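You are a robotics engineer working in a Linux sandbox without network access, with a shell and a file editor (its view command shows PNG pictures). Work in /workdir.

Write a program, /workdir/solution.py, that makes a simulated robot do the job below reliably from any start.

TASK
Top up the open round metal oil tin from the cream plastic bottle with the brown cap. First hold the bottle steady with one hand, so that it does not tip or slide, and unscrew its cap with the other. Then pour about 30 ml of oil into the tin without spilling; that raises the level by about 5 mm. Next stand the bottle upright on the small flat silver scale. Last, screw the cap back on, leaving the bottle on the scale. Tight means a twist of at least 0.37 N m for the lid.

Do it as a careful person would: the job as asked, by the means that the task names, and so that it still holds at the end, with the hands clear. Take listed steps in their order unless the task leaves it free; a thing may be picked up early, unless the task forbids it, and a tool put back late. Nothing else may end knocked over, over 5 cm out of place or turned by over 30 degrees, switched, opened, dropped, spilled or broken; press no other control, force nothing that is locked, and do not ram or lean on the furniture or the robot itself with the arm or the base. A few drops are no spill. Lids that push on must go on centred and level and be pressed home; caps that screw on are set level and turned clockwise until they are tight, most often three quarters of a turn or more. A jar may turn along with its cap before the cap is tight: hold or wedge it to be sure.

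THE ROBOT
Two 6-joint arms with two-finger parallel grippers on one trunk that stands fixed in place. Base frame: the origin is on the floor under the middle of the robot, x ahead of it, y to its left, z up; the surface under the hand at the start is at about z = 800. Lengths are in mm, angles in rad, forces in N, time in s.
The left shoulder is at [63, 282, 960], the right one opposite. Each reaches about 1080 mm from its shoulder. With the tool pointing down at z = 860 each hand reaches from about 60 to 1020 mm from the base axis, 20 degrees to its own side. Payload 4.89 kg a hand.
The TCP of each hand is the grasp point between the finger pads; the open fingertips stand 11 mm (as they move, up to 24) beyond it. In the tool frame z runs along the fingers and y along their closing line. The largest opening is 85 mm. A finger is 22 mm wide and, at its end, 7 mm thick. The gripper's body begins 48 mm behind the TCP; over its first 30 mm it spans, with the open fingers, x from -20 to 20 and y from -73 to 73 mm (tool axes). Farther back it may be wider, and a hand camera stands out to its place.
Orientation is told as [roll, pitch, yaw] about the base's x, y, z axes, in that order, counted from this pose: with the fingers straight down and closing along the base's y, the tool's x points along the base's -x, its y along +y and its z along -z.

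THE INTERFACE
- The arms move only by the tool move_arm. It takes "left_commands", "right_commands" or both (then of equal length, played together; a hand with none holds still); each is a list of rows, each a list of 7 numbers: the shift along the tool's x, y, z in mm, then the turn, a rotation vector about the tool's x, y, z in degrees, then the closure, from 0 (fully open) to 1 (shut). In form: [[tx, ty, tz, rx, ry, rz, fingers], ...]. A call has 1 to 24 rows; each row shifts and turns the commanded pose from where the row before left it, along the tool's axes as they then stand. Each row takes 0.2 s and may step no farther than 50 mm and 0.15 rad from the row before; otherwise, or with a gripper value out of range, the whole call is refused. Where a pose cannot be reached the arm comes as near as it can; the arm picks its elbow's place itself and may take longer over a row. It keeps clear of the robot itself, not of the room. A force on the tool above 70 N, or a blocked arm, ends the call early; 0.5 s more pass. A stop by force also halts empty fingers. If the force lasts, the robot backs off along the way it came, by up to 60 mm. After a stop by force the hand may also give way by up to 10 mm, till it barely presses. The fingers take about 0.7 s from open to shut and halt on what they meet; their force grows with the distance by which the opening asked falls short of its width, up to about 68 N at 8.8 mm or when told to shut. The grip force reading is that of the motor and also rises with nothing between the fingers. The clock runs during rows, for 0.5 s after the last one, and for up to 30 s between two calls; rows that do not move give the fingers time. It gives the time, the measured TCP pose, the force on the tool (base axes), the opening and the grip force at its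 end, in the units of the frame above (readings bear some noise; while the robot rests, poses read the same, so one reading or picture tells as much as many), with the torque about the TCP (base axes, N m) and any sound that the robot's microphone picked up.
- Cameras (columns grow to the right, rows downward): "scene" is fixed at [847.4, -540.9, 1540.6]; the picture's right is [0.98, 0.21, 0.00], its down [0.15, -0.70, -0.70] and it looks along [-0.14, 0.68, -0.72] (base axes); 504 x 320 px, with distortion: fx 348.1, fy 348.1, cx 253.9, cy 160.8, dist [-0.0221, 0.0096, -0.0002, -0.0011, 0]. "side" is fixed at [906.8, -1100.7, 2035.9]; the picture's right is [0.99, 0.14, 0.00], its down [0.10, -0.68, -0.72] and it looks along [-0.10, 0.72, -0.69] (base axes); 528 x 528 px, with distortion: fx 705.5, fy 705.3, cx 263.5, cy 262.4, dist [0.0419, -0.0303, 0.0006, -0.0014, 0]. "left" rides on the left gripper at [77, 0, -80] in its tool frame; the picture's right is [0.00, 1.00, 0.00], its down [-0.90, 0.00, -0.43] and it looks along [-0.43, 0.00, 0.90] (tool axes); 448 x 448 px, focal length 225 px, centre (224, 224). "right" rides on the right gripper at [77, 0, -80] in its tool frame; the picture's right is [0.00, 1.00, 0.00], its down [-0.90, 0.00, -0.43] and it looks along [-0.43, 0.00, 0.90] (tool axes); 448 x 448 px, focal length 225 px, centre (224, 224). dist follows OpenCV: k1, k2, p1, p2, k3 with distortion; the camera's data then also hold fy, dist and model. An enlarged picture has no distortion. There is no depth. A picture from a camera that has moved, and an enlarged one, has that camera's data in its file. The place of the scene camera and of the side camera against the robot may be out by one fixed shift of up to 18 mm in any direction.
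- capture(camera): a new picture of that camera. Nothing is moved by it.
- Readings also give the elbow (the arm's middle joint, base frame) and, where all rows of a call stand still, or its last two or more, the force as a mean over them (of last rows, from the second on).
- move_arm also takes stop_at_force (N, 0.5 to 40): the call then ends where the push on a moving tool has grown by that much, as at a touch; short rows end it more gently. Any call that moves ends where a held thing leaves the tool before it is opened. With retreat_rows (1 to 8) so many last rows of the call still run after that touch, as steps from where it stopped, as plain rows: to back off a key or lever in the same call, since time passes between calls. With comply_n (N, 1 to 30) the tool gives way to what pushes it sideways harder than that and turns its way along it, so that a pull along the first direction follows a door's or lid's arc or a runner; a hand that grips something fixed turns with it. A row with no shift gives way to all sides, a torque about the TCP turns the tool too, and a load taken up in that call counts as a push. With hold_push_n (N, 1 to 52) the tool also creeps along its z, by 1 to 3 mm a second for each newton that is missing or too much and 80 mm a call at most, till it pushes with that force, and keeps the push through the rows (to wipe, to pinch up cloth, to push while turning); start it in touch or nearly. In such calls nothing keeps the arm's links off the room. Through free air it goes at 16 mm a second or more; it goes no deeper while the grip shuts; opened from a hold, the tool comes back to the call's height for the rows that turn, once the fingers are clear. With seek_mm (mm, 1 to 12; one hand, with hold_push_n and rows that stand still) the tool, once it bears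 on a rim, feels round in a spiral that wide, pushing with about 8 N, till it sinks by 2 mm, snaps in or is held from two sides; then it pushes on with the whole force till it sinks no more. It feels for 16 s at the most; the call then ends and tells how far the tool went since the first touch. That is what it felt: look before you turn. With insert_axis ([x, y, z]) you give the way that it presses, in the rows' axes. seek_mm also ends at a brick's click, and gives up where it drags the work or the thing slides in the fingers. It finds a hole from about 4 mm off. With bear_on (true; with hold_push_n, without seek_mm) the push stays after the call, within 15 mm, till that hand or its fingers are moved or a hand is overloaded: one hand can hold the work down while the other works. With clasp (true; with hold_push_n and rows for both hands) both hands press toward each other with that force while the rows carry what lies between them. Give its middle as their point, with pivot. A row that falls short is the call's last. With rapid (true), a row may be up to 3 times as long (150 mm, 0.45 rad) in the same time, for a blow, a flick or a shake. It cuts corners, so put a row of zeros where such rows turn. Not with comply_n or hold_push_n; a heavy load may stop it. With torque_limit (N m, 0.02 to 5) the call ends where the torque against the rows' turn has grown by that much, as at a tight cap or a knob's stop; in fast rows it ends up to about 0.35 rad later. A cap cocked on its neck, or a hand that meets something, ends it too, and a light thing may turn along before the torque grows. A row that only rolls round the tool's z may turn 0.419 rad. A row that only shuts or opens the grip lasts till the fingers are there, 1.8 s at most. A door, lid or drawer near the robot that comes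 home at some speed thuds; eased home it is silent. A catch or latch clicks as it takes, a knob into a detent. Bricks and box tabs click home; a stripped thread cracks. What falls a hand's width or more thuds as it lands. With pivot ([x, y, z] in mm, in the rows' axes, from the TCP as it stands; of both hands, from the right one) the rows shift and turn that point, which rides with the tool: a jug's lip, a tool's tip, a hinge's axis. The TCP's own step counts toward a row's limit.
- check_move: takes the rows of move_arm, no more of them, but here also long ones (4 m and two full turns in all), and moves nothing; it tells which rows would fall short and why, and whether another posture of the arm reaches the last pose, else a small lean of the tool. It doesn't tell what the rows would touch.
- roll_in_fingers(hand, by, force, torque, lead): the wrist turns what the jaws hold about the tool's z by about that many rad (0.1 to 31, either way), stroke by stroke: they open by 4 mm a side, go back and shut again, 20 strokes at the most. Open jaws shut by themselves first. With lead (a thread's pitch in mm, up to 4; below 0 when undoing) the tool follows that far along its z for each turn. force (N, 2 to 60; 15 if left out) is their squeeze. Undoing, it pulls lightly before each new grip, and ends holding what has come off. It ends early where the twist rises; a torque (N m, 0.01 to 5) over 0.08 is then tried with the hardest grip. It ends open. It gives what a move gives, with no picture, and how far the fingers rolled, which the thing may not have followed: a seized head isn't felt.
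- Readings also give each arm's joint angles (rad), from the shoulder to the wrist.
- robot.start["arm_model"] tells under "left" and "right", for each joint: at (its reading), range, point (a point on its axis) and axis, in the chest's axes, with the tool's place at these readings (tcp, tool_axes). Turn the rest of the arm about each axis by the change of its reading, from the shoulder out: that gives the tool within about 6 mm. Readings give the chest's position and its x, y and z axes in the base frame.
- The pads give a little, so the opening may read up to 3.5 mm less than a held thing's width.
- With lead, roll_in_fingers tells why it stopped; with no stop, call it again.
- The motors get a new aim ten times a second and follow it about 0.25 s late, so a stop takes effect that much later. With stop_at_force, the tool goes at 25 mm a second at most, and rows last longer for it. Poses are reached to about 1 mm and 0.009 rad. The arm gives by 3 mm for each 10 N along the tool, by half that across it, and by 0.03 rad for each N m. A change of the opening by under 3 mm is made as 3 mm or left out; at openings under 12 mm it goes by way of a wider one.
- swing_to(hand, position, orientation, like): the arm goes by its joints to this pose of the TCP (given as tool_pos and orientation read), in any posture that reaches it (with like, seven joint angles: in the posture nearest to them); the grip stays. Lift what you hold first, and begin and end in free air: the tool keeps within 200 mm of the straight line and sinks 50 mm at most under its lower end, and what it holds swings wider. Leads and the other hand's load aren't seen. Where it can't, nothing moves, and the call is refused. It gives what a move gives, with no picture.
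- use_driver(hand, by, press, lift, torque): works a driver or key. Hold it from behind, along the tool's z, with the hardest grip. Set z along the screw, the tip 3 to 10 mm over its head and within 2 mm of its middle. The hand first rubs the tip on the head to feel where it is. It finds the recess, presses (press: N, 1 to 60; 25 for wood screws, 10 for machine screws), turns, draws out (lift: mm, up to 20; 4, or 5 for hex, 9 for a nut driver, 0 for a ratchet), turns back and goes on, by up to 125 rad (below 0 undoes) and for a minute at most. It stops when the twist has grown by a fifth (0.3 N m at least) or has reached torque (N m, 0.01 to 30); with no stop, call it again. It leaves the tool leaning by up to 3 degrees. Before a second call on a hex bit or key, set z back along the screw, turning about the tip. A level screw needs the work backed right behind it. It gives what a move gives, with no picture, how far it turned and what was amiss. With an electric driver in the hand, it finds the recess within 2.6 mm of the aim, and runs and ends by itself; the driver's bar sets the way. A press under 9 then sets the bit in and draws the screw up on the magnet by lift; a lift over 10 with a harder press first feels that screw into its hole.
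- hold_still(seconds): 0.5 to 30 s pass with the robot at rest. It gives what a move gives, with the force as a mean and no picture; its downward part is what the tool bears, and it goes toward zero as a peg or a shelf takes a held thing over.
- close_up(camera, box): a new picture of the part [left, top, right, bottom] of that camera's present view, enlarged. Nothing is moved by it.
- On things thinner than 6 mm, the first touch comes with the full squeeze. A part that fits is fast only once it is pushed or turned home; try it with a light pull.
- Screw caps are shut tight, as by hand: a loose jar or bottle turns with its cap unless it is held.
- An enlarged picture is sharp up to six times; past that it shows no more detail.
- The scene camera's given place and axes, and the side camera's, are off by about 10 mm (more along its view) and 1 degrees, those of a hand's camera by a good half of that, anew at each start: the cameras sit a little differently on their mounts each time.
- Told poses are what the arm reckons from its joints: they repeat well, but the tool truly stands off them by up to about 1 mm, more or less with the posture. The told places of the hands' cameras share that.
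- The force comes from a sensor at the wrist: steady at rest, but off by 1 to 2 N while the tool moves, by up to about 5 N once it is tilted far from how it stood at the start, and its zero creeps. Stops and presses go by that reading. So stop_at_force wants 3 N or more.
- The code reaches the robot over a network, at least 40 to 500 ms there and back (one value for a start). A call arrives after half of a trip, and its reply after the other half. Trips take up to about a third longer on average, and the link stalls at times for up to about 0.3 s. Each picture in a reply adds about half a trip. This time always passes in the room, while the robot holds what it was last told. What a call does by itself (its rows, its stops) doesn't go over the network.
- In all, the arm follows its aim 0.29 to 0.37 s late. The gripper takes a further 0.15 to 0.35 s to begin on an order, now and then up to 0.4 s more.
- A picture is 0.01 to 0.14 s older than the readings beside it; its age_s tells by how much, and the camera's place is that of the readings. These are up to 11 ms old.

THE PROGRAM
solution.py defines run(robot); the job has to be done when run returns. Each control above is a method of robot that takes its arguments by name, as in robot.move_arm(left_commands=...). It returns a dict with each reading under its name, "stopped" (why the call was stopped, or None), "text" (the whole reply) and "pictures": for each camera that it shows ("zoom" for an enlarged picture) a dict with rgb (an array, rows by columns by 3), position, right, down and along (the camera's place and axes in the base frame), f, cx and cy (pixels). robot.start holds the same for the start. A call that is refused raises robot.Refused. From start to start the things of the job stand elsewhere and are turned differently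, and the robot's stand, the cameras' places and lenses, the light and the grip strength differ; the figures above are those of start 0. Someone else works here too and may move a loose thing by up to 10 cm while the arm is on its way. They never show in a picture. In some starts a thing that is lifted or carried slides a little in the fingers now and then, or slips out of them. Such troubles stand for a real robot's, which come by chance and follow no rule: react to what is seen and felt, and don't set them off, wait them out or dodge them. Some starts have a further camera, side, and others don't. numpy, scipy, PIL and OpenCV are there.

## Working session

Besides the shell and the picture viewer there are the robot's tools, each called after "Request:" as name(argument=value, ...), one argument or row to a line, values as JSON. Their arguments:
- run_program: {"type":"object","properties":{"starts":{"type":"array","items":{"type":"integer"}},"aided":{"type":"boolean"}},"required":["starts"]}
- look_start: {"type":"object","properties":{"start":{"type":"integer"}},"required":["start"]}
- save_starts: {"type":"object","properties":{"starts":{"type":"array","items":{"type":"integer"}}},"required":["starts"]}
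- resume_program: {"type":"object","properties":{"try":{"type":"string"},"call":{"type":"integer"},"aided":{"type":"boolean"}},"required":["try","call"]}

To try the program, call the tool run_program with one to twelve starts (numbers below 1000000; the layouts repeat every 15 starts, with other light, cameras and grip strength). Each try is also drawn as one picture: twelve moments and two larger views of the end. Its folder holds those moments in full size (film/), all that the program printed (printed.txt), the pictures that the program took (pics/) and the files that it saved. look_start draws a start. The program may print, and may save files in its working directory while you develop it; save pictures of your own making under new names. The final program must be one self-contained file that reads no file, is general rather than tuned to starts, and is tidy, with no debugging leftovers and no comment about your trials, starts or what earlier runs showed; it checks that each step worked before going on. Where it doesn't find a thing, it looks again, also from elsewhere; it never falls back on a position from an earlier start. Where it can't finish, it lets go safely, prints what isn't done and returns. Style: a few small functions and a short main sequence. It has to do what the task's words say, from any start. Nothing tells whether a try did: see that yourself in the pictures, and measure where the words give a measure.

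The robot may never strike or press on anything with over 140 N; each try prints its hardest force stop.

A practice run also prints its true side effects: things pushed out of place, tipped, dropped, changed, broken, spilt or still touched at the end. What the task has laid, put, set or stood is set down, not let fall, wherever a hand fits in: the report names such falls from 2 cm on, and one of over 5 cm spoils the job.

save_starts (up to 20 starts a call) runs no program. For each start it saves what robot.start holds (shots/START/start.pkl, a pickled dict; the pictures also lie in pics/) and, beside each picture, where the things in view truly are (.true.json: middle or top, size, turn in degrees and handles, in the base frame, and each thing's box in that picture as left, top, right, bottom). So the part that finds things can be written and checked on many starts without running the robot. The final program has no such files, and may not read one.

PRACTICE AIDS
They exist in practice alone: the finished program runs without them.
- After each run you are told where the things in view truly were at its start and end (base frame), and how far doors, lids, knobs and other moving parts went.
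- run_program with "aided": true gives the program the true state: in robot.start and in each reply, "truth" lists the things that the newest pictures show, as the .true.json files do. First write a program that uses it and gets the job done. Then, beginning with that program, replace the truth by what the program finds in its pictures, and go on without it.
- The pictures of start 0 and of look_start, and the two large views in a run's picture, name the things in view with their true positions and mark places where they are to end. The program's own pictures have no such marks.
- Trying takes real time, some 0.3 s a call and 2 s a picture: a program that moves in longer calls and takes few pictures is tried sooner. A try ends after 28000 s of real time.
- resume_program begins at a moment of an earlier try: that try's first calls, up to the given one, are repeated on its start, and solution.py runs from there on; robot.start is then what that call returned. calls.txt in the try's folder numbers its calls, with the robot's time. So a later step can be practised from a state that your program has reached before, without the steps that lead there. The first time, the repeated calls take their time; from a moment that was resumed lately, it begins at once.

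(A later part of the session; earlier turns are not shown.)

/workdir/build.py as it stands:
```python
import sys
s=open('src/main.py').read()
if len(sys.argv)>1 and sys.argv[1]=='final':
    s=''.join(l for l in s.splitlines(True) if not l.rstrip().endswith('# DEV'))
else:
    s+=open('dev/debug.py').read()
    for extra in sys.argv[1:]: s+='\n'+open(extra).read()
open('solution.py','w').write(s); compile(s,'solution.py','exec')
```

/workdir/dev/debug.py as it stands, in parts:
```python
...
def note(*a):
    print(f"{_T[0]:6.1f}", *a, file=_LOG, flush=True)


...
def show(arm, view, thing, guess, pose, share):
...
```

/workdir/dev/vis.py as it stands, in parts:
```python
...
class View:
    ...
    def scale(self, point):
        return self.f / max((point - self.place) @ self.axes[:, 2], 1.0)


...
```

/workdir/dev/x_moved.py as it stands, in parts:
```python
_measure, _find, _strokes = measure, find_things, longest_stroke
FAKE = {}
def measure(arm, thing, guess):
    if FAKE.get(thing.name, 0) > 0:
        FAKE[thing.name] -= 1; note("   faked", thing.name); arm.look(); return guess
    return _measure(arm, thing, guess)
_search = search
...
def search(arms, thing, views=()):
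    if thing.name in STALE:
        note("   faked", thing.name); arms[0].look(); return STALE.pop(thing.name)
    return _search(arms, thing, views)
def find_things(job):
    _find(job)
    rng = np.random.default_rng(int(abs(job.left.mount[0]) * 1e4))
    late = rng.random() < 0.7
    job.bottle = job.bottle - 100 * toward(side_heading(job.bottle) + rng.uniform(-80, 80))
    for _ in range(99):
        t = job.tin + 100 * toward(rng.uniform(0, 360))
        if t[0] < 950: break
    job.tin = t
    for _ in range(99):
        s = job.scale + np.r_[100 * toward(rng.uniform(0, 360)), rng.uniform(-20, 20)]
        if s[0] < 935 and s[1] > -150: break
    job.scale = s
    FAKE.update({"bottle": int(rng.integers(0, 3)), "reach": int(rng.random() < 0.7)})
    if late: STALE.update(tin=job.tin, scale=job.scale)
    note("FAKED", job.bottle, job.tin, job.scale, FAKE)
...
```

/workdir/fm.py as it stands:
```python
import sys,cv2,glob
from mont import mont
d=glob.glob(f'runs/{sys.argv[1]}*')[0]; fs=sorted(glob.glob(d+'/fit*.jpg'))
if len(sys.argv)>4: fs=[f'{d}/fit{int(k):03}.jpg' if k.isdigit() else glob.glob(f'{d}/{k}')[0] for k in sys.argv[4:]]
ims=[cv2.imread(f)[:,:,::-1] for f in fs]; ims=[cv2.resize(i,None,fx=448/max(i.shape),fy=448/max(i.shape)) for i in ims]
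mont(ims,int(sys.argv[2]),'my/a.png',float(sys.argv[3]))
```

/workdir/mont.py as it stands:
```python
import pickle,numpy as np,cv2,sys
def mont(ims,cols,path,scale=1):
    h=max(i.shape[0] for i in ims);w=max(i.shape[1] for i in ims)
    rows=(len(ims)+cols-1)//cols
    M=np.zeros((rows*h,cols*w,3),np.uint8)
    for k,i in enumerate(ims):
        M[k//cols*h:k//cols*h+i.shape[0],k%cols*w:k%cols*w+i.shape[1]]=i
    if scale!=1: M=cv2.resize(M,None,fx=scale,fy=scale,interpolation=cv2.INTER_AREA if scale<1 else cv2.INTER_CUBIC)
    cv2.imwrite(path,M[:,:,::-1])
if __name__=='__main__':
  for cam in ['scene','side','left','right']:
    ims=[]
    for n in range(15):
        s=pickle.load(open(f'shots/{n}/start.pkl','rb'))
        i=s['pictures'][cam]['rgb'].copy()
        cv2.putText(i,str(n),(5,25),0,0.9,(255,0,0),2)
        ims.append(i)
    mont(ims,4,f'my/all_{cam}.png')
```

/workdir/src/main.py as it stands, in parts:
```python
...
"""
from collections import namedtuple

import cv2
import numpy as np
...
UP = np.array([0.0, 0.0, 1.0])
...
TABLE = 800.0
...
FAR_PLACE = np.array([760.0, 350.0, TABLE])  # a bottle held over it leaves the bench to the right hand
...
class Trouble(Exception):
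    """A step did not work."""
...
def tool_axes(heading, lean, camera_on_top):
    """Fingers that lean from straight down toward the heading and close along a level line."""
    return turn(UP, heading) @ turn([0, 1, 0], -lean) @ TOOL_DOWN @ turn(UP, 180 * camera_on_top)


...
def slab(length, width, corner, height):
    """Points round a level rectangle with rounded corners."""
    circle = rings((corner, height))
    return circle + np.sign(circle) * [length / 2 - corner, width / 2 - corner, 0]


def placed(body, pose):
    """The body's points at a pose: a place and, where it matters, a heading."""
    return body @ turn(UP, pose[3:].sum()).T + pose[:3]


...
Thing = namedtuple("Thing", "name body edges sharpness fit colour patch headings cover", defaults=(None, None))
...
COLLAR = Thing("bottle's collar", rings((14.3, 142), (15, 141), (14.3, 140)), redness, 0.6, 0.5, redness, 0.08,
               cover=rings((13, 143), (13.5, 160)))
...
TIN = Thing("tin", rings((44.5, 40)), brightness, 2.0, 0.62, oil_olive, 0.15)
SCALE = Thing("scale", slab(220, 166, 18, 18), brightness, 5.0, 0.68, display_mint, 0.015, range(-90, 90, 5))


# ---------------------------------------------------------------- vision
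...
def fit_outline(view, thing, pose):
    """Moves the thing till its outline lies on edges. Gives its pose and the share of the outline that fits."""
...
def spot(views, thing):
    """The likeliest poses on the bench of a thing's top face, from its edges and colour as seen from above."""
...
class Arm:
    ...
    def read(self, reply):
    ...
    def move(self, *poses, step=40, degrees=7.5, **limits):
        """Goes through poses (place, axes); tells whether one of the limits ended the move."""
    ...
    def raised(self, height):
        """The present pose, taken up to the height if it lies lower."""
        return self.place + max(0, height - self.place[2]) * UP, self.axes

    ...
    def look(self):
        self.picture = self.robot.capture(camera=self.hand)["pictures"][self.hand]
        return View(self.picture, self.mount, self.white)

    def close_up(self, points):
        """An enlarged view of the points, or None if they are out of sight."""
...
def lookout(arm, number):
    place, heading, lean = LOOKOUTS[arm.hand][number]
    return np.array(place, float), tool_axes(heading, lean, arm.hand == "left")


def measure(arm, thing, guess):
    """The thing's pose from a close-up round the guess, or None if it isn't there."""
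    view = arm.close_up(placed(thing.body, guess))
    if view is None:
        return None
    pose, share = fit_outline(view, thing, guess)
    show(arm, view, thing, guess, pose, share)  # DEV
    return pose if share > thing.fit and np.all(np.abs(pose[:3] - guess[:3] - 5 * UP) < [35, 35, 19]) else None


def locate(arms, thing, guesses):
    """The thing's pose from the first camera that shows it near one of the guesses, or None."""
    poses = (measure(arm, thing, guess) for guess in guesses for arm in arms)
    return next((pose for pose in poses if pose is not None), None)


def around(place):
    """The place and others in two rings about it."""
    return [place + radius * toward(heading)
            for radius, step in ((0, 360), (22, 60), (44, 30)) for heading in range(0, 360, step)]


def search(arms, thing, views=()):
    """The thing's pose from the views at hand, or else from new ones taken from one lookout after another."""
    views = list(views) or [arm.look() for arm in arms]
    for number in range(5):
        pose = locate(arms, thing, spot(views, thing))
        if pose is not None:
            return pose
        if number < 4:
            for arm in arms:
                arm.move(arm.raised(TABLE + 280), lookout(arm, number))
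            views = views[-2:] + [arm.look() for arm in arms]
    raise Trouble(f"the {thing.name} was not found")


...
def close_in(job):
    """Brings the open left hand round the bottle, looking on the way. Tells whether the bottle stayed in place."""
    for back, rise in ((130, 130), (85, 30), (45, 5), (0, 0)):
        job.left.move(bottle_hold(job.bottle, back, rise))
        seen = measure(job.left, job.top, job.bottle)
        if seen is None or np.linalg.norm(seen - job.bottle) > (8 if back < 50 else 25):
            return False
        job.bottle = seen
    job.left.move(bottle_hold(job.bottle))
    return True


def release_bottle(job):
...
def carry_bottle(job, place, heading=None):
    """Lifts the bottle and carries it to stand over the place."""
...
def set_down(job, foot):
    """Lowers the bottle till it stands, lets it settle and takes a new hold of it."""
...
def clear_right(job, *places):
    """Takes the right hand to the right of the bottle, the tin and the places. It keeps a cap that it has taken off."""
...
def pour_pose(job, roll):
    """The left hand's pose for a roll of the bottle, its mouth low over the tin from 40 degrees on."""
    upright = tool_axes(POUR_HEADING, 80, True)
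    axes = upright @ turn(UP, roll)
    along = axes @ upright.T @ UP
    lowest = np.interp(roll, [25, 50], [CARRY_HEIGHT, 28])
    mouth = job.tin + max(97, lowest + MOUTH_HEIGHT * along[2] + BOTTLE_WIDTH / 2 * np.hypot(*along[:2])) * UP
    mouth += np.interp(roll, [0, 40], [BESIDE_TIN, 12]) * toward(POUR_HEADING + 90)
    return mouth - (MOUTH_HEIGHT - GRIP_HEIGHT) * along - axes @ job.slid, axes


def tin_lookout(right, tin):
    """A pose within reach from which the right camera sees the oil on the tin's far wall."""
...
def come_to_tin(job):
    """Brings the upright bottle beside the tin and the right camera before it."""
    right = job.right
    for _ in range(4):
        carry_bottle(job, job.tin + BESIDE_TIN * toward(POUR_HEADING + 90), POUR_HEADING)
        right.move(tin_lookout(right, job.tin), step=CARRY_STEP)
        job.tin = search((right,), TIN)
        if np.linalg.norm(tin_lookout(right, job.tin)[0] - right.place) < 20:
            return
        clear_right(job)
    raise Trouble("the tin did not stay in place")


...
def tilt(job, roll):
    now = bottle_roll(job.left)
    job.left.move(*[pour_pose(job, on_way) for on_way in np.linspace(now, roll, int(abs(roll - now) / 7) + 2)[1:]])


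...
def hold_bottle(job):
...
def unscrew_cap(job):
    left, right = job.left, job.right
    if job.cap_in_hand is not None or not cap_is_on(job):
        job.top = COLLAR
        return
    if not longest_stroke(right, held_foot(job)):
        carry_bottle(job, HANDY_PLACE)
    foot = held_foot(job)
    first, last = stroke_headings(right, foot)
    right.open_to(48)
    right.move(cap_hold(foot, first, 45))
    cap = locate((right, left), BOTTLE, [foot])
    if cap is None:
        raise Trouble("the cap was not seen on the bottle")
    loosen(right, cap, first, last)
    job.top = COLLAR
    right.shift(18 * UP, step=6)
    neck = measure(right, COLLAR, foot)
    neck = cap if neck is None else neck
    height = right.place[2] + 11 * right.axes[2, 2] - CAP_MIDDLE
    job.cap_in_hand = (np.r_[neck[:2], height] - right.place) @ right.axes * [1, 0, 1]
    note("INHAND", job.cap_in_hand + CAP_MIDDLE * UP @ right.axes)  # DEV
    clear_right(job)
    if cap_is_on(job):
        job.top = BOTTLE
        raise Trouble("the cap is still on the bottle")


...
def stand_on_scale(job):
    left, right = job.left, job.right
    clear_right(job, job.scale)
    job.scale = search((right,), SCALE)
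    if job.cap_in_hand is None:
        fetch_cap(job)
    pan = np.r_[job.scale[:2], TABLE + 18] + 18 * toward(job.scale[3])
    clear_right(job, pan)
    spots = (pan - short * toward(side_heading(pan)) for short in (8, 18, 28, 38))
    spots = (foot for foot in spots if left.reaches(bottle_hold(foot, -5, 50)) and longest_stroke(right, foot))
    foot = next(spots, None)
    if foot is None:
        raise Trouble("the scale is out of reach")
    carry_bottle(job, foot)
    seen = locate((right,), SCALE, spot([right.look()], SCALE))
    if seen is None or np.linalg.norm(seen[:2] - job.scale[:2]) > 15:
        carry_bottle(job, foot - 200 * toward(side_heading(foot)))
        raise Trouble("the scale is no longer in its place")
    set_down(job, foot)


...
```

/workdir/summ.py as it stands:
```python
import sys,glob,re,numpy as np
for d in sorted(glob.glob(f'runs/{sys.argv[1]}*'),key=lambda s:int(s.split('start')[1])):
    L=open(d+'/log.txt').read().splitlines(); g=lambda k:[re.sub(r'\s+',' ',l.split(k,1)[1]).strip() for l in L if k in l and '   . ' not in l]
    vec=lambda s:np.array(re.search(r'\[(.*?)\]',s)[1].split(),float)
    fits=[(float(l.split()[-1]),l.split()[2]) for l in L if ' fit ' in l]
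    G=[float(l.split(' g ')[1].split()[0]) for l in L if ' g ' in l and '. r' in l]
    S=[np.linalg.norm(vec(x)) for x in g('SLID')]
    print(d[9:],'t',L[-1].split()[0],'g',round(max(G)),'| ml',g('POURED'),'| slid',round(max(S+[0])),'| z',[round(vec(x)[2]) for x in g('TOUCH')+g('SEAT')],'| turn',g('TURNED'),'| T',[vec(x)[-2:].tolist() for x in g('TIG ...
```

```bash
cd /workdir && python - <<'EOF'
s=open('src/main.py').read()
def rep(a,b):
    global s
    assert s.count(a)==1,(s.count(a),a); s=s.replace(a,b)
i=s.index('def measure(arm, thing, guess):'); j=s.index('def around(place):')
s=s[:i]+'''def locate(arms, thing, guesses):
    """The thing's pose where it fits best in close-ups round the guesses, or None. A sure fit ends the look."""
    best, found = thing.fit, None
    for guess, arm in product(guesses, arms):
        view = arm.close_up(placed(thing.body, guess))
        if view is None:
            continue
        pose, share = fit_outline(view, thing, guess)
        show(arm, view, thing, guess, pose, share)  # DEV
        if share > best and np.all(np.abs(pose[:3] - guess[:3] - 5 * UP) < [35, 35, 19]):
            best, found = share, pose
        if best > SURE_FIT:
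            break
    return found


'''+s[j:]
rep('from collections import namedtuple\n','from collections import namedtuple\nfrom itertools import product\n')
rep('''SCALE = Thing("scale", slab(220, 166, 18, 18), brightness, 5.0, 0.68, display_mint, 0.015, range(-90, 90, 5))
''','''SCALE = Thing("scale", slab(220, 166, 18, 18), brightness, 5.0, 0.68, display_mint, 0.015, range(-90, 90, 5))
SURE_FIT = 0.75
''')
rep('''def search(arms, thing, views=()):
    """The thing's pose from the views at hand, or else from new ones taken from one lookout after another."""
    views = list(views) or [arm.look() for arm in arms]
    for number in range(5):
        pose = locate(arms, thing, spot(views, thing))
''','''def search(arms, thing, views=(), last_seen=()):
    """The thing's pose from the views at hand, or else from new ones taken from one lookout after another."""
    views = list(views) or [arm.look() for arm in arms]
    for number in range(5):
        pose = locate(arms, thing, [*last_seen, *spot(views, thing)])
''')
rep("seen = measure(job.left, job.top, job.bottle)","seen = locate((job.left,), job.top, [job.bottle])")
rep("neck = measure(right, COLLAR, foot)","neck = locate((right,), COLLAR, [foot])")
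rep("job.tin = search((right,), TIN)","job.tin = search((right,), TIN, last_seen=[job.tin])")
rep("job.scale = search((right,), SCALE)","job.scale = search((right,), SCALE, last_seen=[job.scale])")
rep("locate((right,), SCALE, spot([right.look()], SCALE))","locate((right,), SCALE, [job.scale, *spot([right.look()], SCALE)])")
assert 'measure(' not in s
open('src/main.py','w').write(s)
x=open('dev/x_moved.py').read()
x=x.replace('_measure, _find, _strokes = measure,','_locate, _find, _strokes = locate,').replace('def measure(arm, thing, guess):','def locate(arms, thing, guesses):').replace('arm.look(); return guess\n    return _measure(arm, thing, guess)','arms[0].look(); return guesses[0]\n    return _locate(arms, thing, guesses)').replace('def search(arms, thing, views=()):','def search(arms, thing, views=(), last_seen=()):').replace('_search(arms, thing, views)','_search(arms, thing, views, last_seen)')
open('dev/x_moved.py','w').write(x)
EOF
python fm.py 033_start59 4 0.7 1 4 5 6; python build.py dev/x_moved.py
```

```text
(no output)
```

View /workdir/my/a.png

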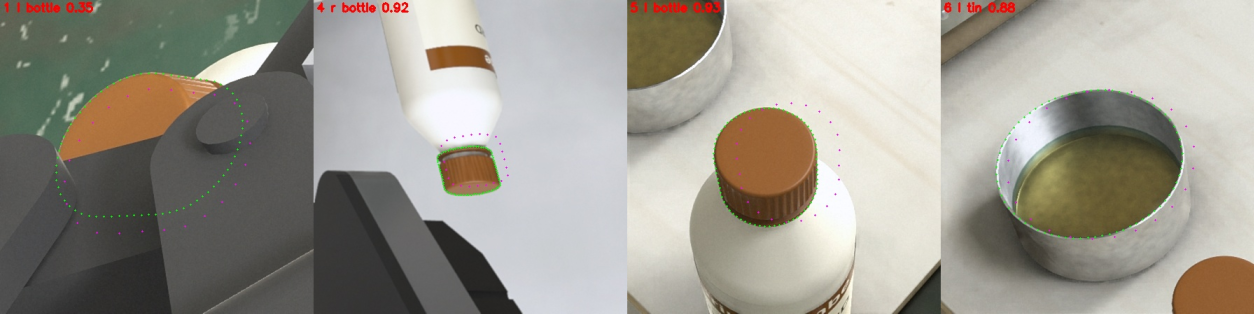

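Request:
run_program(
  starts=[56,63],
  aided=true,
)

```text
start 56: the program ran to its end; ended at 481 s after 339 calls; force stops 0; side effects: none; picture: runs/034_start56/film.png
truly, at the start (base frame, mm): bottle of rust guard oil middle [756.0, 87.0, 879.0], turned 138.0 degrees; open oil tin middle [751.0, 218.0, 820.0], turned 108.0 degrees; small parts scale pan top [853.0, -100.0, 818.0], turned -90.0 degrees; cleaning sponge middle [540.0, -180.0, 816.0]; round boring tool bit middle [517.0, -15.0, 806.0], turned -90.0 degrees; spanner middle [693.0, -120.0, 804.0], turned -89.0 degrees; round boring tool bit middle [427.0, -15.0, 806.0], turned -90.0 degrees; small parts scale tare button middle [749.0, -155.0, 819.0], slid to -0.0 (shut 0.0, open 2.0); steel parts tray middle [450.0, 145.0, 817.0], turned -90.0 degrees; lid middle [756.0, 87.0, 953.0], turned 138.0 degrees; small parts scale middle [835.0, -100.0, 809.0], turned -90.0 degrees; oiling brush middle [500.0, -500.0, 808.0], turned -90.0 degrees
truly, at the end (base frame, mm): bottle of rust guard oil middle [844.0, -96.0, 897.0], turned 130.0 degrees; open oil tin middle [751.0, 218.0, 820.0], turned 108.0 degrees; small parts scale pan top [853.0, -100.0, 818.0], turned -90.0 degrees; lid middle [844.0, -96.0, 972.0], turned 167.0 degrees; small parts scale middle [835.0, -100.0, 809.0], turned -90.0 degrees; small parts scale tare button middle [749.0, -155.0, 819.0], slid to -0.0 (shut 0.0, open 2.0); spanner middle [693.0, -120.0, 804.0], turned -89.0 degrees; cleaning sponge middle [540.0, -180.0, 816.0]; round boring tool bit middle [517.0, -15.0, 806.0], turned -90.0 degrees; nozzle of the short torch neck middle [710.0, -483.0, 809.0], turned -148.0 degrees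; nozzle of the long torch neck middle [696.0, -510.0, 809.0], turned -128.0 degrees; short torch neck middle [743.0, -501.0, 809.0], turned -148.0 degrees; round boring tool bit middle [427.0, -15.0, 806.0], turned -90.0 degrees; oiling brush middle [500.0, -500.0, 808.0], turned -90.0 degrees; feed bracket with lead screw middle [924.0, -396.0, 845.0], turned 10.0 degrees; bag of torch necks and nozzles middle [764.0, -511.0, 805.0]
truly, parts that move: small parts scale tare button slides from 0 (shut) to 2 (open) mm: -0 at the start, -0 to -0 on the way, -0 at the end; bearing ring of the feed bracket turns from 0 (shut) to 360 (open) degrees: 0 at the start, 0 to 0 on the way, 0 at the end; wing nut of the short-handled threaded sleeve turns from -1440 (shut) to 7743 (open) degrees: -0.3 at the start, -0.3 to -0.3 on the way, -0.3 at the end; lead screw turns from 0 (shut) to -24840 (open) degrees: -0 at the start, -0 to -0 on the way, -0 at the end
In pour_oil: the tin is no longer in its place.
In stand_on_scale: the scale is no longer in its place.

start 63: the program ran to its end; ended at 497 s after 373 calls; force stops 0; side effects: none; picture: runs/034_start63/film.png
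truly, at the start (base frame, mm): bottle of rust guard oil middle [620.0, -144.0, 879.0], turned 25.0 degrees; open oil tin middle [810.0, 184.0, 820.0], turned 55.0 degrees; small parts scale pan top [903.0, -150.0, 818.0], turned -90.0 degrees; lid middle [620.0, -144.0, 953.0], turned 25.0 degrees; steel parts tray middle [500.0, 95.0, 817.0], turned -90.0 degrees; cleaning sponge middle [590.0, -230.0, 816.0]; round boring tool bit middle [567.0, -65.0, 806.0], turned -90.0 degrees; round boring tool bit middle [477.0, -65.0, 806.0], turned -90.0 degrees; spanner middle [743.0, -170.0, 804.0], turned -89.0 degrees
truly, at the end (base frame, mm): bottle of rust guard oil middle [895.0, -145.0, 897.0], turned 40.0 degrees; open oil tin middle [810.0, 184.0, 820.0], turned 55.0 degrees; small parts scale pan top [903.0, -150.0, 818.0], turned -90.0 degrees; lid middle [895.0, -145.0, 972.0], turned 74.0 degrees; small parts scale middle [885.0, -150.0, 809.0], turned -90.0 degrees; small parts scale tare button middle [799.0, -205.0, 819.0], slid to -0.0 (shut 0.0, open 2.0); spanner middle [743.0, -170.0, 804.0], turned -89.0 degrees; cleaning sponge middle [590.0, -230.0, 816.0]; round boring tool bit middle [567.0, -65.0, 806.0], turned -90.0 degrees; round boring tool bit middle [477.0, -65.0, 806.0], turned -90.0 degrees; nozzle of the short torch neck middle [760.0, -533.0, 809.0], turned -148.0 degrees; oiling brush middle [550.0, -550.0, 808.0], turned -90.0 degrees; steel parts tray middle [500.0, 95.0, 817.0], turned -90.0 degrees; nozzle of the long torch neck middle [746.0, -560.0, 809.0], turned -128.0 degrees; short torch neck middle [793.0, -551.0, 809.0], turned -148.0 degrees; feed bracket with lead screw middle [974.0, -446.0, 845.0], turned 10.0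 degrees
truly, parts that move: small parts scale tare button slides from 0 (shut) to 2 (open) mm: -0 at the start, -0 to -0 on the way, -0 at the end; bearing ring of the feed bracket turns from 0 (shut) to 360 (open) degrees: 0 at the start, 0 to 0 on the way, 0 at the end; wing nut of the short-handled threaded sleeve turns from -1440 (shut) to 7743 (open) degrees: -0.3 at the start, -0.3 to -0.3 on the way, -0.3 at the end; lead screw turns from 0 (shut) to -24840 (open) degrees: -0 at the start, -0 to -0 on the way, -0 at the end
In pour_oil: the tin is no longer in its place.
In pour_oil: the tin was not found.
In stand_on_scale: the scale is no longer in its place.
```

```bash
cd /workdir && python summ.py 034 | cut -c1-360; grep -v "   \. " runs/034_start63/log.txt | grep -v "POUR \|SLID\|pull" | sed -n '/== pour_oil/,/POURED/p' | grep -v "left bottle's" | cut -c1-120 | head -70; grep FAKED runs/034_start63/log.txt
```

```text
start56 t 480.0 g 72 | ml ['30.3 94'] | slid 2 | z [5, 5] | turn ['254'] | T [[0.49, 0.54]] | low [(0.28, '3'), (0.39, '4'), (0.07, '6'), (0.31, '15'), (0.33, '17'), (0.08, '41'), (0.08, '44')]  ['the tin is no longer in its place', 'the scale is no longer in its place']
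start63 t 494.9 g 61 | ml ['29.7 93'] | slid 1 | z [5, 5] | turn ['254'] | T [[0.54, 0.63]] | low [(0.18, '4'), (0.08, '13'), (0.06, '15'), (0.26, '16'), (0.18, '17'), (0.22, '18'), (0.1, '19'), (0.03, '20')]  ['the tin is no longer in its place', 'the tin was not found', 'the scale is no longer in its place']
 154.9 == pour_oil
 164.5    faked tin
 164.5    fit 13 right tin [802.98  71.29 815.73] d [-11.29 -13.67  17.03] 0.08
 164.5 AGAIN the tin is no longer in its place
 170.1 == pour_oil
 176.9    spot tin [695.  127.5 800. ] 0 0.061
 176.9    spot tin [665. 125. 800.] 0 0.051
 176.9    spot tin [695.  102.5 800. ] 0 0.037
 176.9    fit 15 right tin [803.65  71.94 814.44] d [-10.62 -13.03  15.73] 0.06
 176.9    fit 16 right tin [699.37 107.79 812.36] d [  4.37 -19.71  12.36] 0.26
 176.9    fit 17 right tin [659.34 118.16 805.96] d [-5.66 -6.84  5.96] 0.18
 176.9    fit 18 right tin [698.78  87.38 814.98] d [  3.78 -15.12  14.98] 0.22
 182.8    spot tin [680. 115. 800.] 0 0.025
 182.8    spot tin [665.  95. 800.] 0 0.021
 182.8    spot tin [807.5 177.5 800. ] 0 0.021
 182.8    fit 19 right tin [800.32  58.08 818.01] d [-13.95 -26.89  19.3 ] 0.1
 186.8    spot tin [810. 180. 800.] 0 0.167
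 186.8    spot tin [787.5 157.5 800. ] 0 0.077
 186.8    spot tin [787.5 132.5 800. ] 0 0.039
 186.8    fit 20 right tin [791.79  84.1  818.95] d [-22.48  -0.86  20.25] 0.03
 186.8    fit 21 right tin [837.38 196.57 772.48] d [ 27.38  16.57 -27.52] 0.46
 186.8    fit 22 right tin [761.77 146.22 814.62] d [-25.73 -11.28  14.62] 0.18
 186.8    fit 23 right tin [785.03 136.78 803.35] d [-2.47  4.28  3.35] 0.14
 191.7    spot tin [810. 180. 800.] 0 0.196
 191.7    spot tin [777.5 152.5 800. ] 0 0.105
 191.7    spot tin [802.5 150.  800. ] 0 0.05
 191.7    fit 24 right tin [771.44  43.09 841.32] d [-42.83 -41.88  42.62] 0.06
 191.7    fit 25 right tin [789.11 159.62 817.62] d [-20.89 -20.38  17.62] 0.42
 191.7    fit 26 right tin [760.37 118.2  818.41] d [-17.13 -34.3   18.41] 0.53
 191.7    fit 27 right tin [856.97 211.09 745.75] d [ 54.47  61.09 -54.25] 0.14
 196.6    spot tin [810. 180. 800.] 0 0.233
 196.6    spot tin [777.5 145.  800. ] 0 0.205
 196.6    spot tin [772.5 170.  800. ] 0 0.101
 196.6    fit 28 right tin [804.31  73.73 813.73] d [ -9.96 -11.24  15.03] 0.04
 196.6    fit 29 right tin [816.36 191.53 790.09] d [ 6.36 11.53 -9.91] 0.6
 196.6    fit 30 right tin [761.73 127.01 816.3 ] d [-15.77 -17.99  16.3 ] 0.46
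 196.6    fit 31 right tin [775.19 162.27 801.66] d [ 2.69 -7.73  1.66] 0.18
 196.6 AGAIN the tin was not found
 207.0 == pour_oil
 213.7    spot tin [787.5 130.  800. ] 0 0.068
 213.7    spot tin [810.  182.5 800. ] 0 0.067
 213.7    spot tin [802.5 150.  800. ] 0 0.064
 213.7    fit 33 right tin [803.43  70.86 815.76] d [-10.84 -14.1   17.06] 0.08
 213.7    fit 34 right tin [790.77 144.48 793.49] d [ 3.27 14.48 -6.51] 0.44
 213.7    fit 35 right tin [813.35 189.29 793.34] d [ 3.35  6.79 -6.66] 0.71
 213.7    fit 36 right tin [805.08 120.27 813.77] d [  2.58 -29.73  13.77] 0.12
 228.3    spot tin [810. 180. 800.] 0 0.61
 228.3    spot tin [785.  147.5 800. ] 0 0.585
 228.3    spot tin [805.  132.5 800. ] 0 0.16
 228.3    fit 38 right tin [810.26 183.91 797.45] d [-3.09 -5.38  4.11] 0.89
 309.6 POURED 29.7 93
  24.0 FAKED [ 526.57 -182.26  798.28] [814.27  84.97 798.7 ] [821.43 -68.7  798.98  10.09] {'bottle': 1, 'reach': 1}
```

```bash
cd /workdir && python - <<'EOF'
s=open('src/main.py').read()
def rep(a,b):
    global s
    assert s.count(a)==1,(s.count(a),a); s=s.replace(a,b)
rep('''def search(arms, thing, views=(), last_seen=()):''','''def still_there(arm, thing, pose):
    """The thing's pose from a new look, or None if it is hidden or has been moved."""
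    seen = locate((arm,), thing, [pose, *spot([arm.look()], thing)])
    return seen if seen is not None and np.linalg.norm(seen[:2] - pose[:2]) < 18 else None


def search(arms, thing, views=()):''')
rep("[*last_seen, *spot(views, thing)]","spot(views, thing)")
rep('''        job.tin = search((right,), TIN, last_seen=[job.tin])
        if np.linalg.norm(tin_lookout(right, job.tin)[0] - right.place) < 20:
            return
        clear_right(job)
''','''        seen = still_there(right, TIN, job.tin)
        if seen is not None:
            job.tin = seen
            return
        clear_right(job)
        carry_bottle(job, FAR_PLACE)
        job.tin = search((right,), TIN)
''')
rep("search((right,), SCALE, last_seen=[job.scale])","search((right,), SCALE)")
rep('''    seen = locate((right,), SCALE, [job.scale, *spot([right.look()], SCALE)])
    if seen is None or np.linalg.norm(seen[:2] - job.scale[:2]) > 15:
''','''    if still_there(right, SCALE, job.scale) is None:
''')
open('src/main.py','w').write(s)
x=open('dev/x_moved.py').read()
x=x.replace('def search(arms, thing, views=(), last_seen=()):','def search(arms, thing, views=()):').replace('_search(arms, thing, views, last_seen)','_search(arms, thing, views)').replace('STALE.update(tin=job.tin, scale=job.scale)','STALE.update(scale=job.scale)')
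open('dev/x_moved.py','w').write(x)
EOF
cat > dev/x_fail.py <<'EOF'
def trickle(job, roll):
    raise Trouble("injected")
def start_stream(job):
    tilt(job, 50); return 50
EOF
python build.py dev/x_moved.py; grep -n "def come_to_tin" -A18 src/main.py
```

```text
774:def come_to_tin(job):
775-    """Brings the upright bottle beside the tin and the right camera before it."""
776-    right = job.right
777-    for _ in range(4):
778-        carry_bottle(job, job.tin + BESIDE_TIN * toward(POUR_HEADING + 90), POUR_HEADING)
779-        right.move(tin_lookout(right, job.tin), step=CARRY_STEP)
780-        seen = still_there(right, TIN, job.tin)
781-        if seen is not None:
782-            job.tin = seen
783-            return
784-        clear_right(job)
785-        carry_bottle(job, FAR_PLACE)
786-        job.tin = search((right,), TIN)
787-    raise Trouble("the tin did not stay in place")
788-
789-
790-def oil_poured(job):
791-    """How many ml the tin has gained since this was first asked."""
792-    view = job.right.close_up(placed(TIN.body, job.tin))
```

Request:
run_program(
  starts=[63,64],
  aided=true,
)

```text
start 63: the program ran to its end; ended at 427 s after 311 calls; force stops 0; side effects: none; picture: runs/035_start63/film.png
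truly, at the start (base frame, mm): bottle of rust guard oil middle [620.0, -144.0, 879.0], turned 25.0 degrees; open oil tin middle [810.0, 184.0, 820.0], turned 55.0 degrees; small parts scale pan top [903.0, -150.0, 818.0], turned -90.0 degrees; lid middle [620.0, -144.0, 953.0], turned 25.0 degrees; steel parts tray middle [500.0, 95.0, 817.0], turned -90.0 degrees; cleaning sponge middle [590.0, -230.0, 816.0]; round boring tool bit middle [567.0, -65.0, 806.0], turned -90.0 degrees; round boring tool bit middle [477.0, -65.0, 806.0], turned -90.0 degrees; spanner middle [743.0, -170.0, 804.0], turned -89.0 degrees
truly, at the end (base frame, mm): bottle of rust guard oil middle [896.0, -147.0, 897.0], turned 39.0 degrees; open oil tin middle [810.0, 184.0, 820.0], turned 55.0 degrees; small parts scale pan top [903.0, -150.0, 818.0], turned -90.0 degrees; lid middle [896.0, -147.0, 972.0], turned 131.0 degrees; small parts scale middle [885.0, -150.0, 809.0], turned -90.0 degrees; small parts scale tare button middle [799.0, -205.0, 819.0], slid to -0.0 (shut 0.0, open 2.0); spanner middle [743.0, -170.0, 804.0], turned -89.0 degrees; cleaning sponge middle [590.0, -230.0, 816.0]; round boring tool bit middle [567.0, -65.0, 806.0], turned -90.0 degrees; round boring tool bit middle [477.0, -65.0, 806.0], turned -90.0 degrees; nozzle of the short torch neck middle [760.0, -533.0, 809.0], turned -148.0 degrees; oiling brush middle [550.0, -550.0, 808.0], turned -90.0 degrees; nozzle of the long torch neck middle [746.0, -560.0, 809.0], turned -128.0 degrees; steel parts tray middle [500.0, 95.0, 817.0], turned -90.0 degrees; short torch neck middle [793.0, -551.0, 809.0], turned -148.0 degrees; feed bracket with lead screw middle [974.0, -446.0, 845.0], turned 10.0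 degrees
truly, parts that move: small parts scale tare button slides from 0 (shut) to 2 (open) mm: -0 at the start, -0 to -0 on the way, -0 at the end; bearing ring of the feed bracket turns from 0 (shut) to 360 (open) degrees: 0 at the start, 0 to 0 on the way, 0 at the end; wing nut of the short-handled threaded sleeve turns from -1440 (shut) to 7743 (open) degrees: -0.3 at the start, -0.3 to -0.3 on the way, -0.3 at the end; lead screw turns from 0 (shut) to -24840 (open) degrees: -0 at the start, -0 to -0 on the way, -0 at the end

start 64: the program ran to its end; ended at 318 s after 312 calls; force stops 0; side effects: none; picture: runs/035_start64/film.png
truly, at the start (base frame, mm): bottle of rust guard oil middle [809.0, 127.0, 879.0], turned 141.0 degrees; open oil tin middle [813.0, 241.0, 820.0], turned 85.0 degrees; small parts scale pan top [903.0, -100.0, 818.0], turned -90.0 degrees; steel parts tray middle [500.0, 145.0, 817.0], turned -90.0 degrees; cleaning sponge middle [590.0, -180.0, 816.0]; lid middle [809.0, 127.0, 953.0], turned 141.0 degrees; round boring tool bit middle [567.0, -15.0, 806.0], turned -90.0 degrees; round boring tool bit middle [477.0, -15.0, 806.0], turned -90.0 degrees; spanner middle [743.0, -120.0, 804.0], turned -89.0 degrees
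truly, at the end (base frame, mm): bottle of rust guard oil middle [893.0, -96.0, 897.0], turned 131.0 degrees; open oil tin middle [813.0, 241.0, 820.0], turned 85.0 degrees; small parts scale pan top [903.0, -100.0, 818.0], turned -90.0 degrees; lid middle [893.0, -96.0, 972.0], turned 170.0 degrees; small parts scale tare button middle [799.0, -155.0, 819.0], slid to -0.0 (shut 0.0, open 2.0); small parts scale middle [885.0, -100.0, 809.0], turned -90.0 degrees; spanner middle [743.0, -120.0, 804.0], turned -89.0 degrees; cleaning sponge middle [590.0, -180.0, 816.0]; round boring tool bit middle [567.0, -15.0, 806.0], turned -90.0 degrees; nozzle of the short torch neck middle [760.0, -483.0, 809.0], turned -148.0 degrees; oiling brush middle [550.0, -500.0, 808.0], turned -90.0 degrees; nozzle of the long torch neck middle [746.0, -510.0, 809.0], turned -128.0 degrees; round boring tool bit middle [477.0, -15.0, 806.0], turned -90.0 degrees; short torch neck middle [793.0, -501.0, 809.0], turned -148.0 degrees; steel parts tray middle [500.0, 145.0, 817.0], turned -90.0 degrees; bag of torch necks and nozzles middle [814.0, -511.0, 805.0]
truly, parts that move: small parts scale tare button slides from 0 (shut) to 2 (open) mm: -0 at the start, -0 to -0 on the way, -0 at the end; bearing ring of the feed bracket turns from 0 (shut) to 360 (open) degrees: 0 at the start, 0 to 0 on the way, 0 at the end; wing nut of the short-handled threaded sleeve turns from -1440 (shut) to 7743 (open) degrees: -0.3 at the start, -0.3 to -0.3 on the way, -0.3 at the end; lead screw turns from 0 (shut) to -24840 (open) degrees: -0 at the start, -0 to -0 on the way, -0 at the end
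```

```bash
cd /workdir && python summ.py 035 | cut -c1-300; for r in 035_start63 034_start63; do echo $r; grep -v "   \. " runs/$r/log.txt | grep "pull\|TURNED\|TIGHT\|SEAT\|TOUCH\|INHAND" | cut -c1-90 | tr '\n' '|'; echo; done; sed -n '/SEAT/,/TIGHT/p' runs/035_start63/log.txt | grep "\. r" | cut -c1-150 | awk '{print}' | tail -32
```

```text
start63 t 425.7 g 61 | ml ['28.3 93'] | slid 2 | z [15, 5] | turn ['254'] | T [[0.52, 0.58]] | low [(0.18, '1'), (0.1, '5'), (0.25, '14'), (0.47, '15'), (0.51, '18')]  
start64 t 317.5 g 61 | ml ['29.5 93'] | slid 2 | z [13, 4] | turn ['255'] | T [[0.52, 0.55]] | low [(0.03, '4'), (0.33, '13'), (0.53, '18')]  
035_start63
  71.1    pull -7.1|  86.8    pull -5.4| 103.3    pull -5.4| 119.9    pull -6.4| 136.0    pull -3.5| 151.6    pull -0.1| 153.2 INHAND [ 0.82 -0.69 10.62]| 338.9 TOUCH [ 0.57  0.15 14.51]| 343.1 SEAT [0.47 0.65 5.01]| 402.0 TURNED 254| 414.8 TIGHT [0.37 0.42 0.46 0.52 0.58] -0.04|
034_start63
  84.3    pull -7.0|  99.7    pull -7.0| 116.0    pull -5.5| 131.5    pull -3.8| 147.8    pull -0.1| 149.4 INHAND [ 0.54  0.28 10.75]| 395.2 TOUCH [ 0.04 -0.45  4.59]| 412.8 SEAT [-0.26 -1.45  4.59]| 471.5 TURNED 254| 484.1 TIGHT [0.4  0.46 0.51 0.54 0.63] 0.02|
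 344.3       . r [ 895.4 -152.6  985.5] F [ 0.33 -0.63  1.14] T [ 0.    0.04 -0.02] w 29.7 g 61.1  
 345.9       . r [ 895.4 -152.6  985.5] F [ 0.44 -0.58  0.94] T [ 0.06  0.05 -0.01] w 47.9 g 0.0  
 347.2       . r [ 894.1 -153.2  984.7] F [ 0.3 -0.3  1.4] T [-0.05  0.08 -0.04] w 47.9 g 0.0  
 349.1       . r [ 894.3 -153.2  984.8] F [ 1.25 -0.53  1.44] T [-0.08  0.08 -0.03] w 29.7 g 61.1  
 354.9       . r [ 891.5 -149.4  984.7] F [0.8 0.2 0.5] T [0.04 0.23 0.03] w 29.7 g 60.7  
 356.5       . r [ 891.4 -149.4  984.7] F [ 1.19 -0.03 -0.24] T [0.04 0.22 0.  ] w 47.9 g 0.1  
 359.2       . r [ 894.6 -153.   984.1] F [ 0.1 -0.5  0.8] T [ 0.02  0.05 -0.01] w 47.9 g 0.1  
 361.7       . r [ 894.7 -153.1  984.2] F [ 0.66 -0.6   1.31] T [-0.05  0.02 -0.03] w 29.0 g 60.7  
 367.5       . r [ 891.2 -149.1  984.2] F [ 1.2 -0.3  0.5] T [0.1  0.25 0.05] w 29.0 g 60.8  
 369.3       . r [ 891.3 -149.2  984.7] F [ 1.26 -0.49 -0.53] T [0.11 0.21 0.05] w 47.9 g 0.1  
 372.1       . r [ 894.2 -153.2  983.1] F [ 0.1 -0.5  1.2] T [-0.01  0.05 -0.04] w 47.9 g 0.2  
 374.0       . r [ 894.5 -153.5  983.5] F [ 0.79 -0.52  1.22] T [-0.06  0.04 -0.02] w 29.0 g 61.0  
 379.8       . r [ 891.1 -149.5  982.9] F [ 1.1 -0.1  0.4] T [0.09 0.18 0.05] w 29.0 g 61.1  
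 381.9       . r [ 891.1 -149.5  982.9] F [ 0.96 -0.36  0.38] T [0.07 0.17 0.01] w 47.5 g 0.1  
 384.7       . r [ 894.3 -153.1  982.4] F [0.7 0.1 1.4] T [-0.09  0.12 -0.01] w 47.5 g 0.0  
 387.2       . r [ 894.4 -153.3  982.9] F [ 1.24 -0.37  1.35] T [-0.07  0.05 -0.02] w 29.7 g 60.4  
 393.0       . r [ 891.2 -149.6  982.2] F [1.1 0.2 0.6] T [0.07 0.22 0.04] w 29.7 g 60.6  
 394.8       . r [ 890.9 -149.5  982.1] F [1.17 0.03 0.54] T [0.04 0.21 0.02] w 47.9 g 0.2  
 397.5       . r [ 895.1 -153.2  982.4] F [ 0.5 -0.4  0.9] T [ 0.01  0.09 -0.02] w 47.9 g 0.2  
 399.3       . r [ 895.1 -153.2  982.5] F [-0.07 -0.29  1.03] T [-0.03  0.12 -0.02] w 29.0 g 60.6  
 402.0       . r [ 893.6 -152.5  982.2] F [ 1.1 -0.3  0.9] T [ 0.    0.17 -0.14] w 29.0 g 60.4 stopped in row 7 (right hand): the torque grew by the a
 403.6       . r [ 893.6 -152.5  982.1] F [ 0.75 -0.25  0.89] T [0.02 0.12 0.  ] w 47.9 g 0.0  
 405.2       . r [ 894.6 -153.2  981.8] F [ 0.2 -0.1  1.3] T [-0.06  0.06 -0.04] w 47.9 g 0.1  
 407.0       . r [ 894.6 -153.4  981.6] F [ 0.26 -0.12  1.6 ] T [-0.02  0.08 -0.01] w 29.0 g 60.5  
 408.3       . r [ 894.4 -153.4  981.6] F [ 0.9 -0.4  1.9] T [-0.07  0.11  0.37] w 29.0 g 60.7  
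 409.5       . r [ 894.1 -153.3  981.6] F [ 1.1 -0.2  1. ] T [-0.06  0.12  0.42] w 29.0 g 60.6  
 410.8       . r [ 893.7 -153.1  981.8] F [ 1.1 -0.4  1.3] T [-0.05  0.06  0.46] w 29.0 g 60.9  
 412.0       . r [ 893.6 -153.   981.8] F [ 1.2 -0.5  0.8] T [-0.01  0.09  0.52] w 29.0 g 60.7  
 413.2       . r [ 893.3 -153.   981.7] F [ 1.5 -0.4  1.4] T [-0.02  0.12  0.58] w 29.0 g 60.3  
 414.8       . r [ 893.2 -152.9  981.7] F [ 1.04 -0.21  1.11] T [-0.05  0.16  0.  ] w 47.9 g 0.1  
```

```bash
cd /workdir && python build.py dev/x_fail.py
```

```text
(no output)
```

Request:
run_program(
  starts=[57],
  aided=true,
)

```text
start 57: the program ran to its end; ended at 211 s after 181 calls; force stops 0; side effects: none; picture: runs/036_start57/film.png
truly, at the start (base frame, mm): bottle of rust guard oil middle [766.0, 200.0, 879.0], turned -103.0 degrees; open oil tin middle [875.0, 115.0, 820.0], turned -11.0 degrees; small parts scale pan top [903.0, -50.0, 818.0], turned -90.0 degrees; lid middle [766.0, 200.0, 953.0], turned -103.0 degrees; cleaning sponge middle [590.0, -130.0, 816.0]; round boring tool bit middle [477.0, 35.0, 806.0], turned -90.0 degrees; round boring tool bit middle [567.0, 35.0, 806.0], turned -90.0 degrees; steel parts tray middle [500.0, 195.0, 817.0], turned -90.0 degrees; spanner middle [743.0, -70.0, 804.0], turned -89.0 degrees
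truly, at the end (base frame, mm): bottle of rust guard oil middle [766.0, 200.0, 879.0], turned -103.0 degrees; open oil tin middle [875.0, 115.0, 820.0], turned -11.0 degrees; small parts scale pan top [903.0, -50.0, 818.0], turned -90.0 degrees; lid middle [539.0, -247.0, 808.0], turned 131.0 degrees; cleaning sponge middle [590.0, -130.0, 816.0]; oiling brush middle [550.0, -450.0, 808.0], turned -90.0 degrees; spanner middle [743.0, -70.0, 804.0], turned -89.0 degrees; steel parts tray middle [500.0, 195.0, 817.0], turned -90.0 degrees; nozzle of the short torch neck middle [760.0, -432.0, 809.0], turned -148.0 degrees; round boring tool bit middle [567.0, 35.0, 806.0], turned -90.0 degrees; small parts scale tare button middle [799.0, -105.0, 819.0], slid to -0.0 (shut 0.0, open 2.0); nozzle of the long torch neck middle [746.0, -460.0, 809.0], turned -128.0 degrees; round boring tool bit middle [477.0, 35.0, 806.0], turned -90.0 degrees; short torch neck middle [793.0, -451.0, 809.0], turned -148.0 degrees; long torch neck middle [794.0, -477.0, 809.0], turned -128.0 degrees; bag of torch necks and nozzles middle [814.0, -461.0, 805.0]
truly, parts that move: small parts scale tare button slides from 0 (shut) to 2 (open) mm: -0 at the start, -0 to -0 on the way, -0 at the end; lead screw turns from 0 (shut) to -24840 (open) degrees: -0 at the start, -0 to -0 on the way, -0 at the end; bearing ring of the feed bracket turns from 0 (shut) to 360 (open) degrees: 0 at the start, 0 to 0 on the way, 0 at the end
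In pour_oil: injected.
In pour_oil: injected.
In pour_oil: injected.
In pour_oil: injected.
In pour_oil: injected.
Stopped: pour_oil did not work. Not done: pour_oil, stand_on_scale, screw_cap_on, let_go.
```

```bash
cd /workdir && sed -i 's/\[25, 50\], \[CARRY_HEIGHT, 28\]/[25, 50], [CARRY_HEIGHT, 42]/' src/main.py && cat > dev/x_place.py <<'EOF'
_find = find_things
PLACES = {(767, 81): (690, -310), (753, 194): (520, -320), (809, 127): (975, 130), (754, 145): (480, -90), (812, 137): (1010, 235)}
def find_things(job):
    _find(job)
    key = min(PLACES, key=lambda k: np.linalg.norm(job.bottle[:2] - k))
    hold_bottle(job)
    job.right.move(lookout(job.right, 0), (np.array([450., -550, 1150]), tool_axes(0, 0, False)))
    place = np.r_[PLACES[key], TABLE]
    carry_bottle(job, place); set_down(job, place); release_bottle(job)
    job.left.move(job.left.raised(1080), lookout(job.left, 0))
    note("== PLACED", place)
    job.left.swing = lambda p, a, like: job.left.move((p, a))
    _find(job)
EOF
python build.py dev/x_place.py
```

```text
(no output)
```

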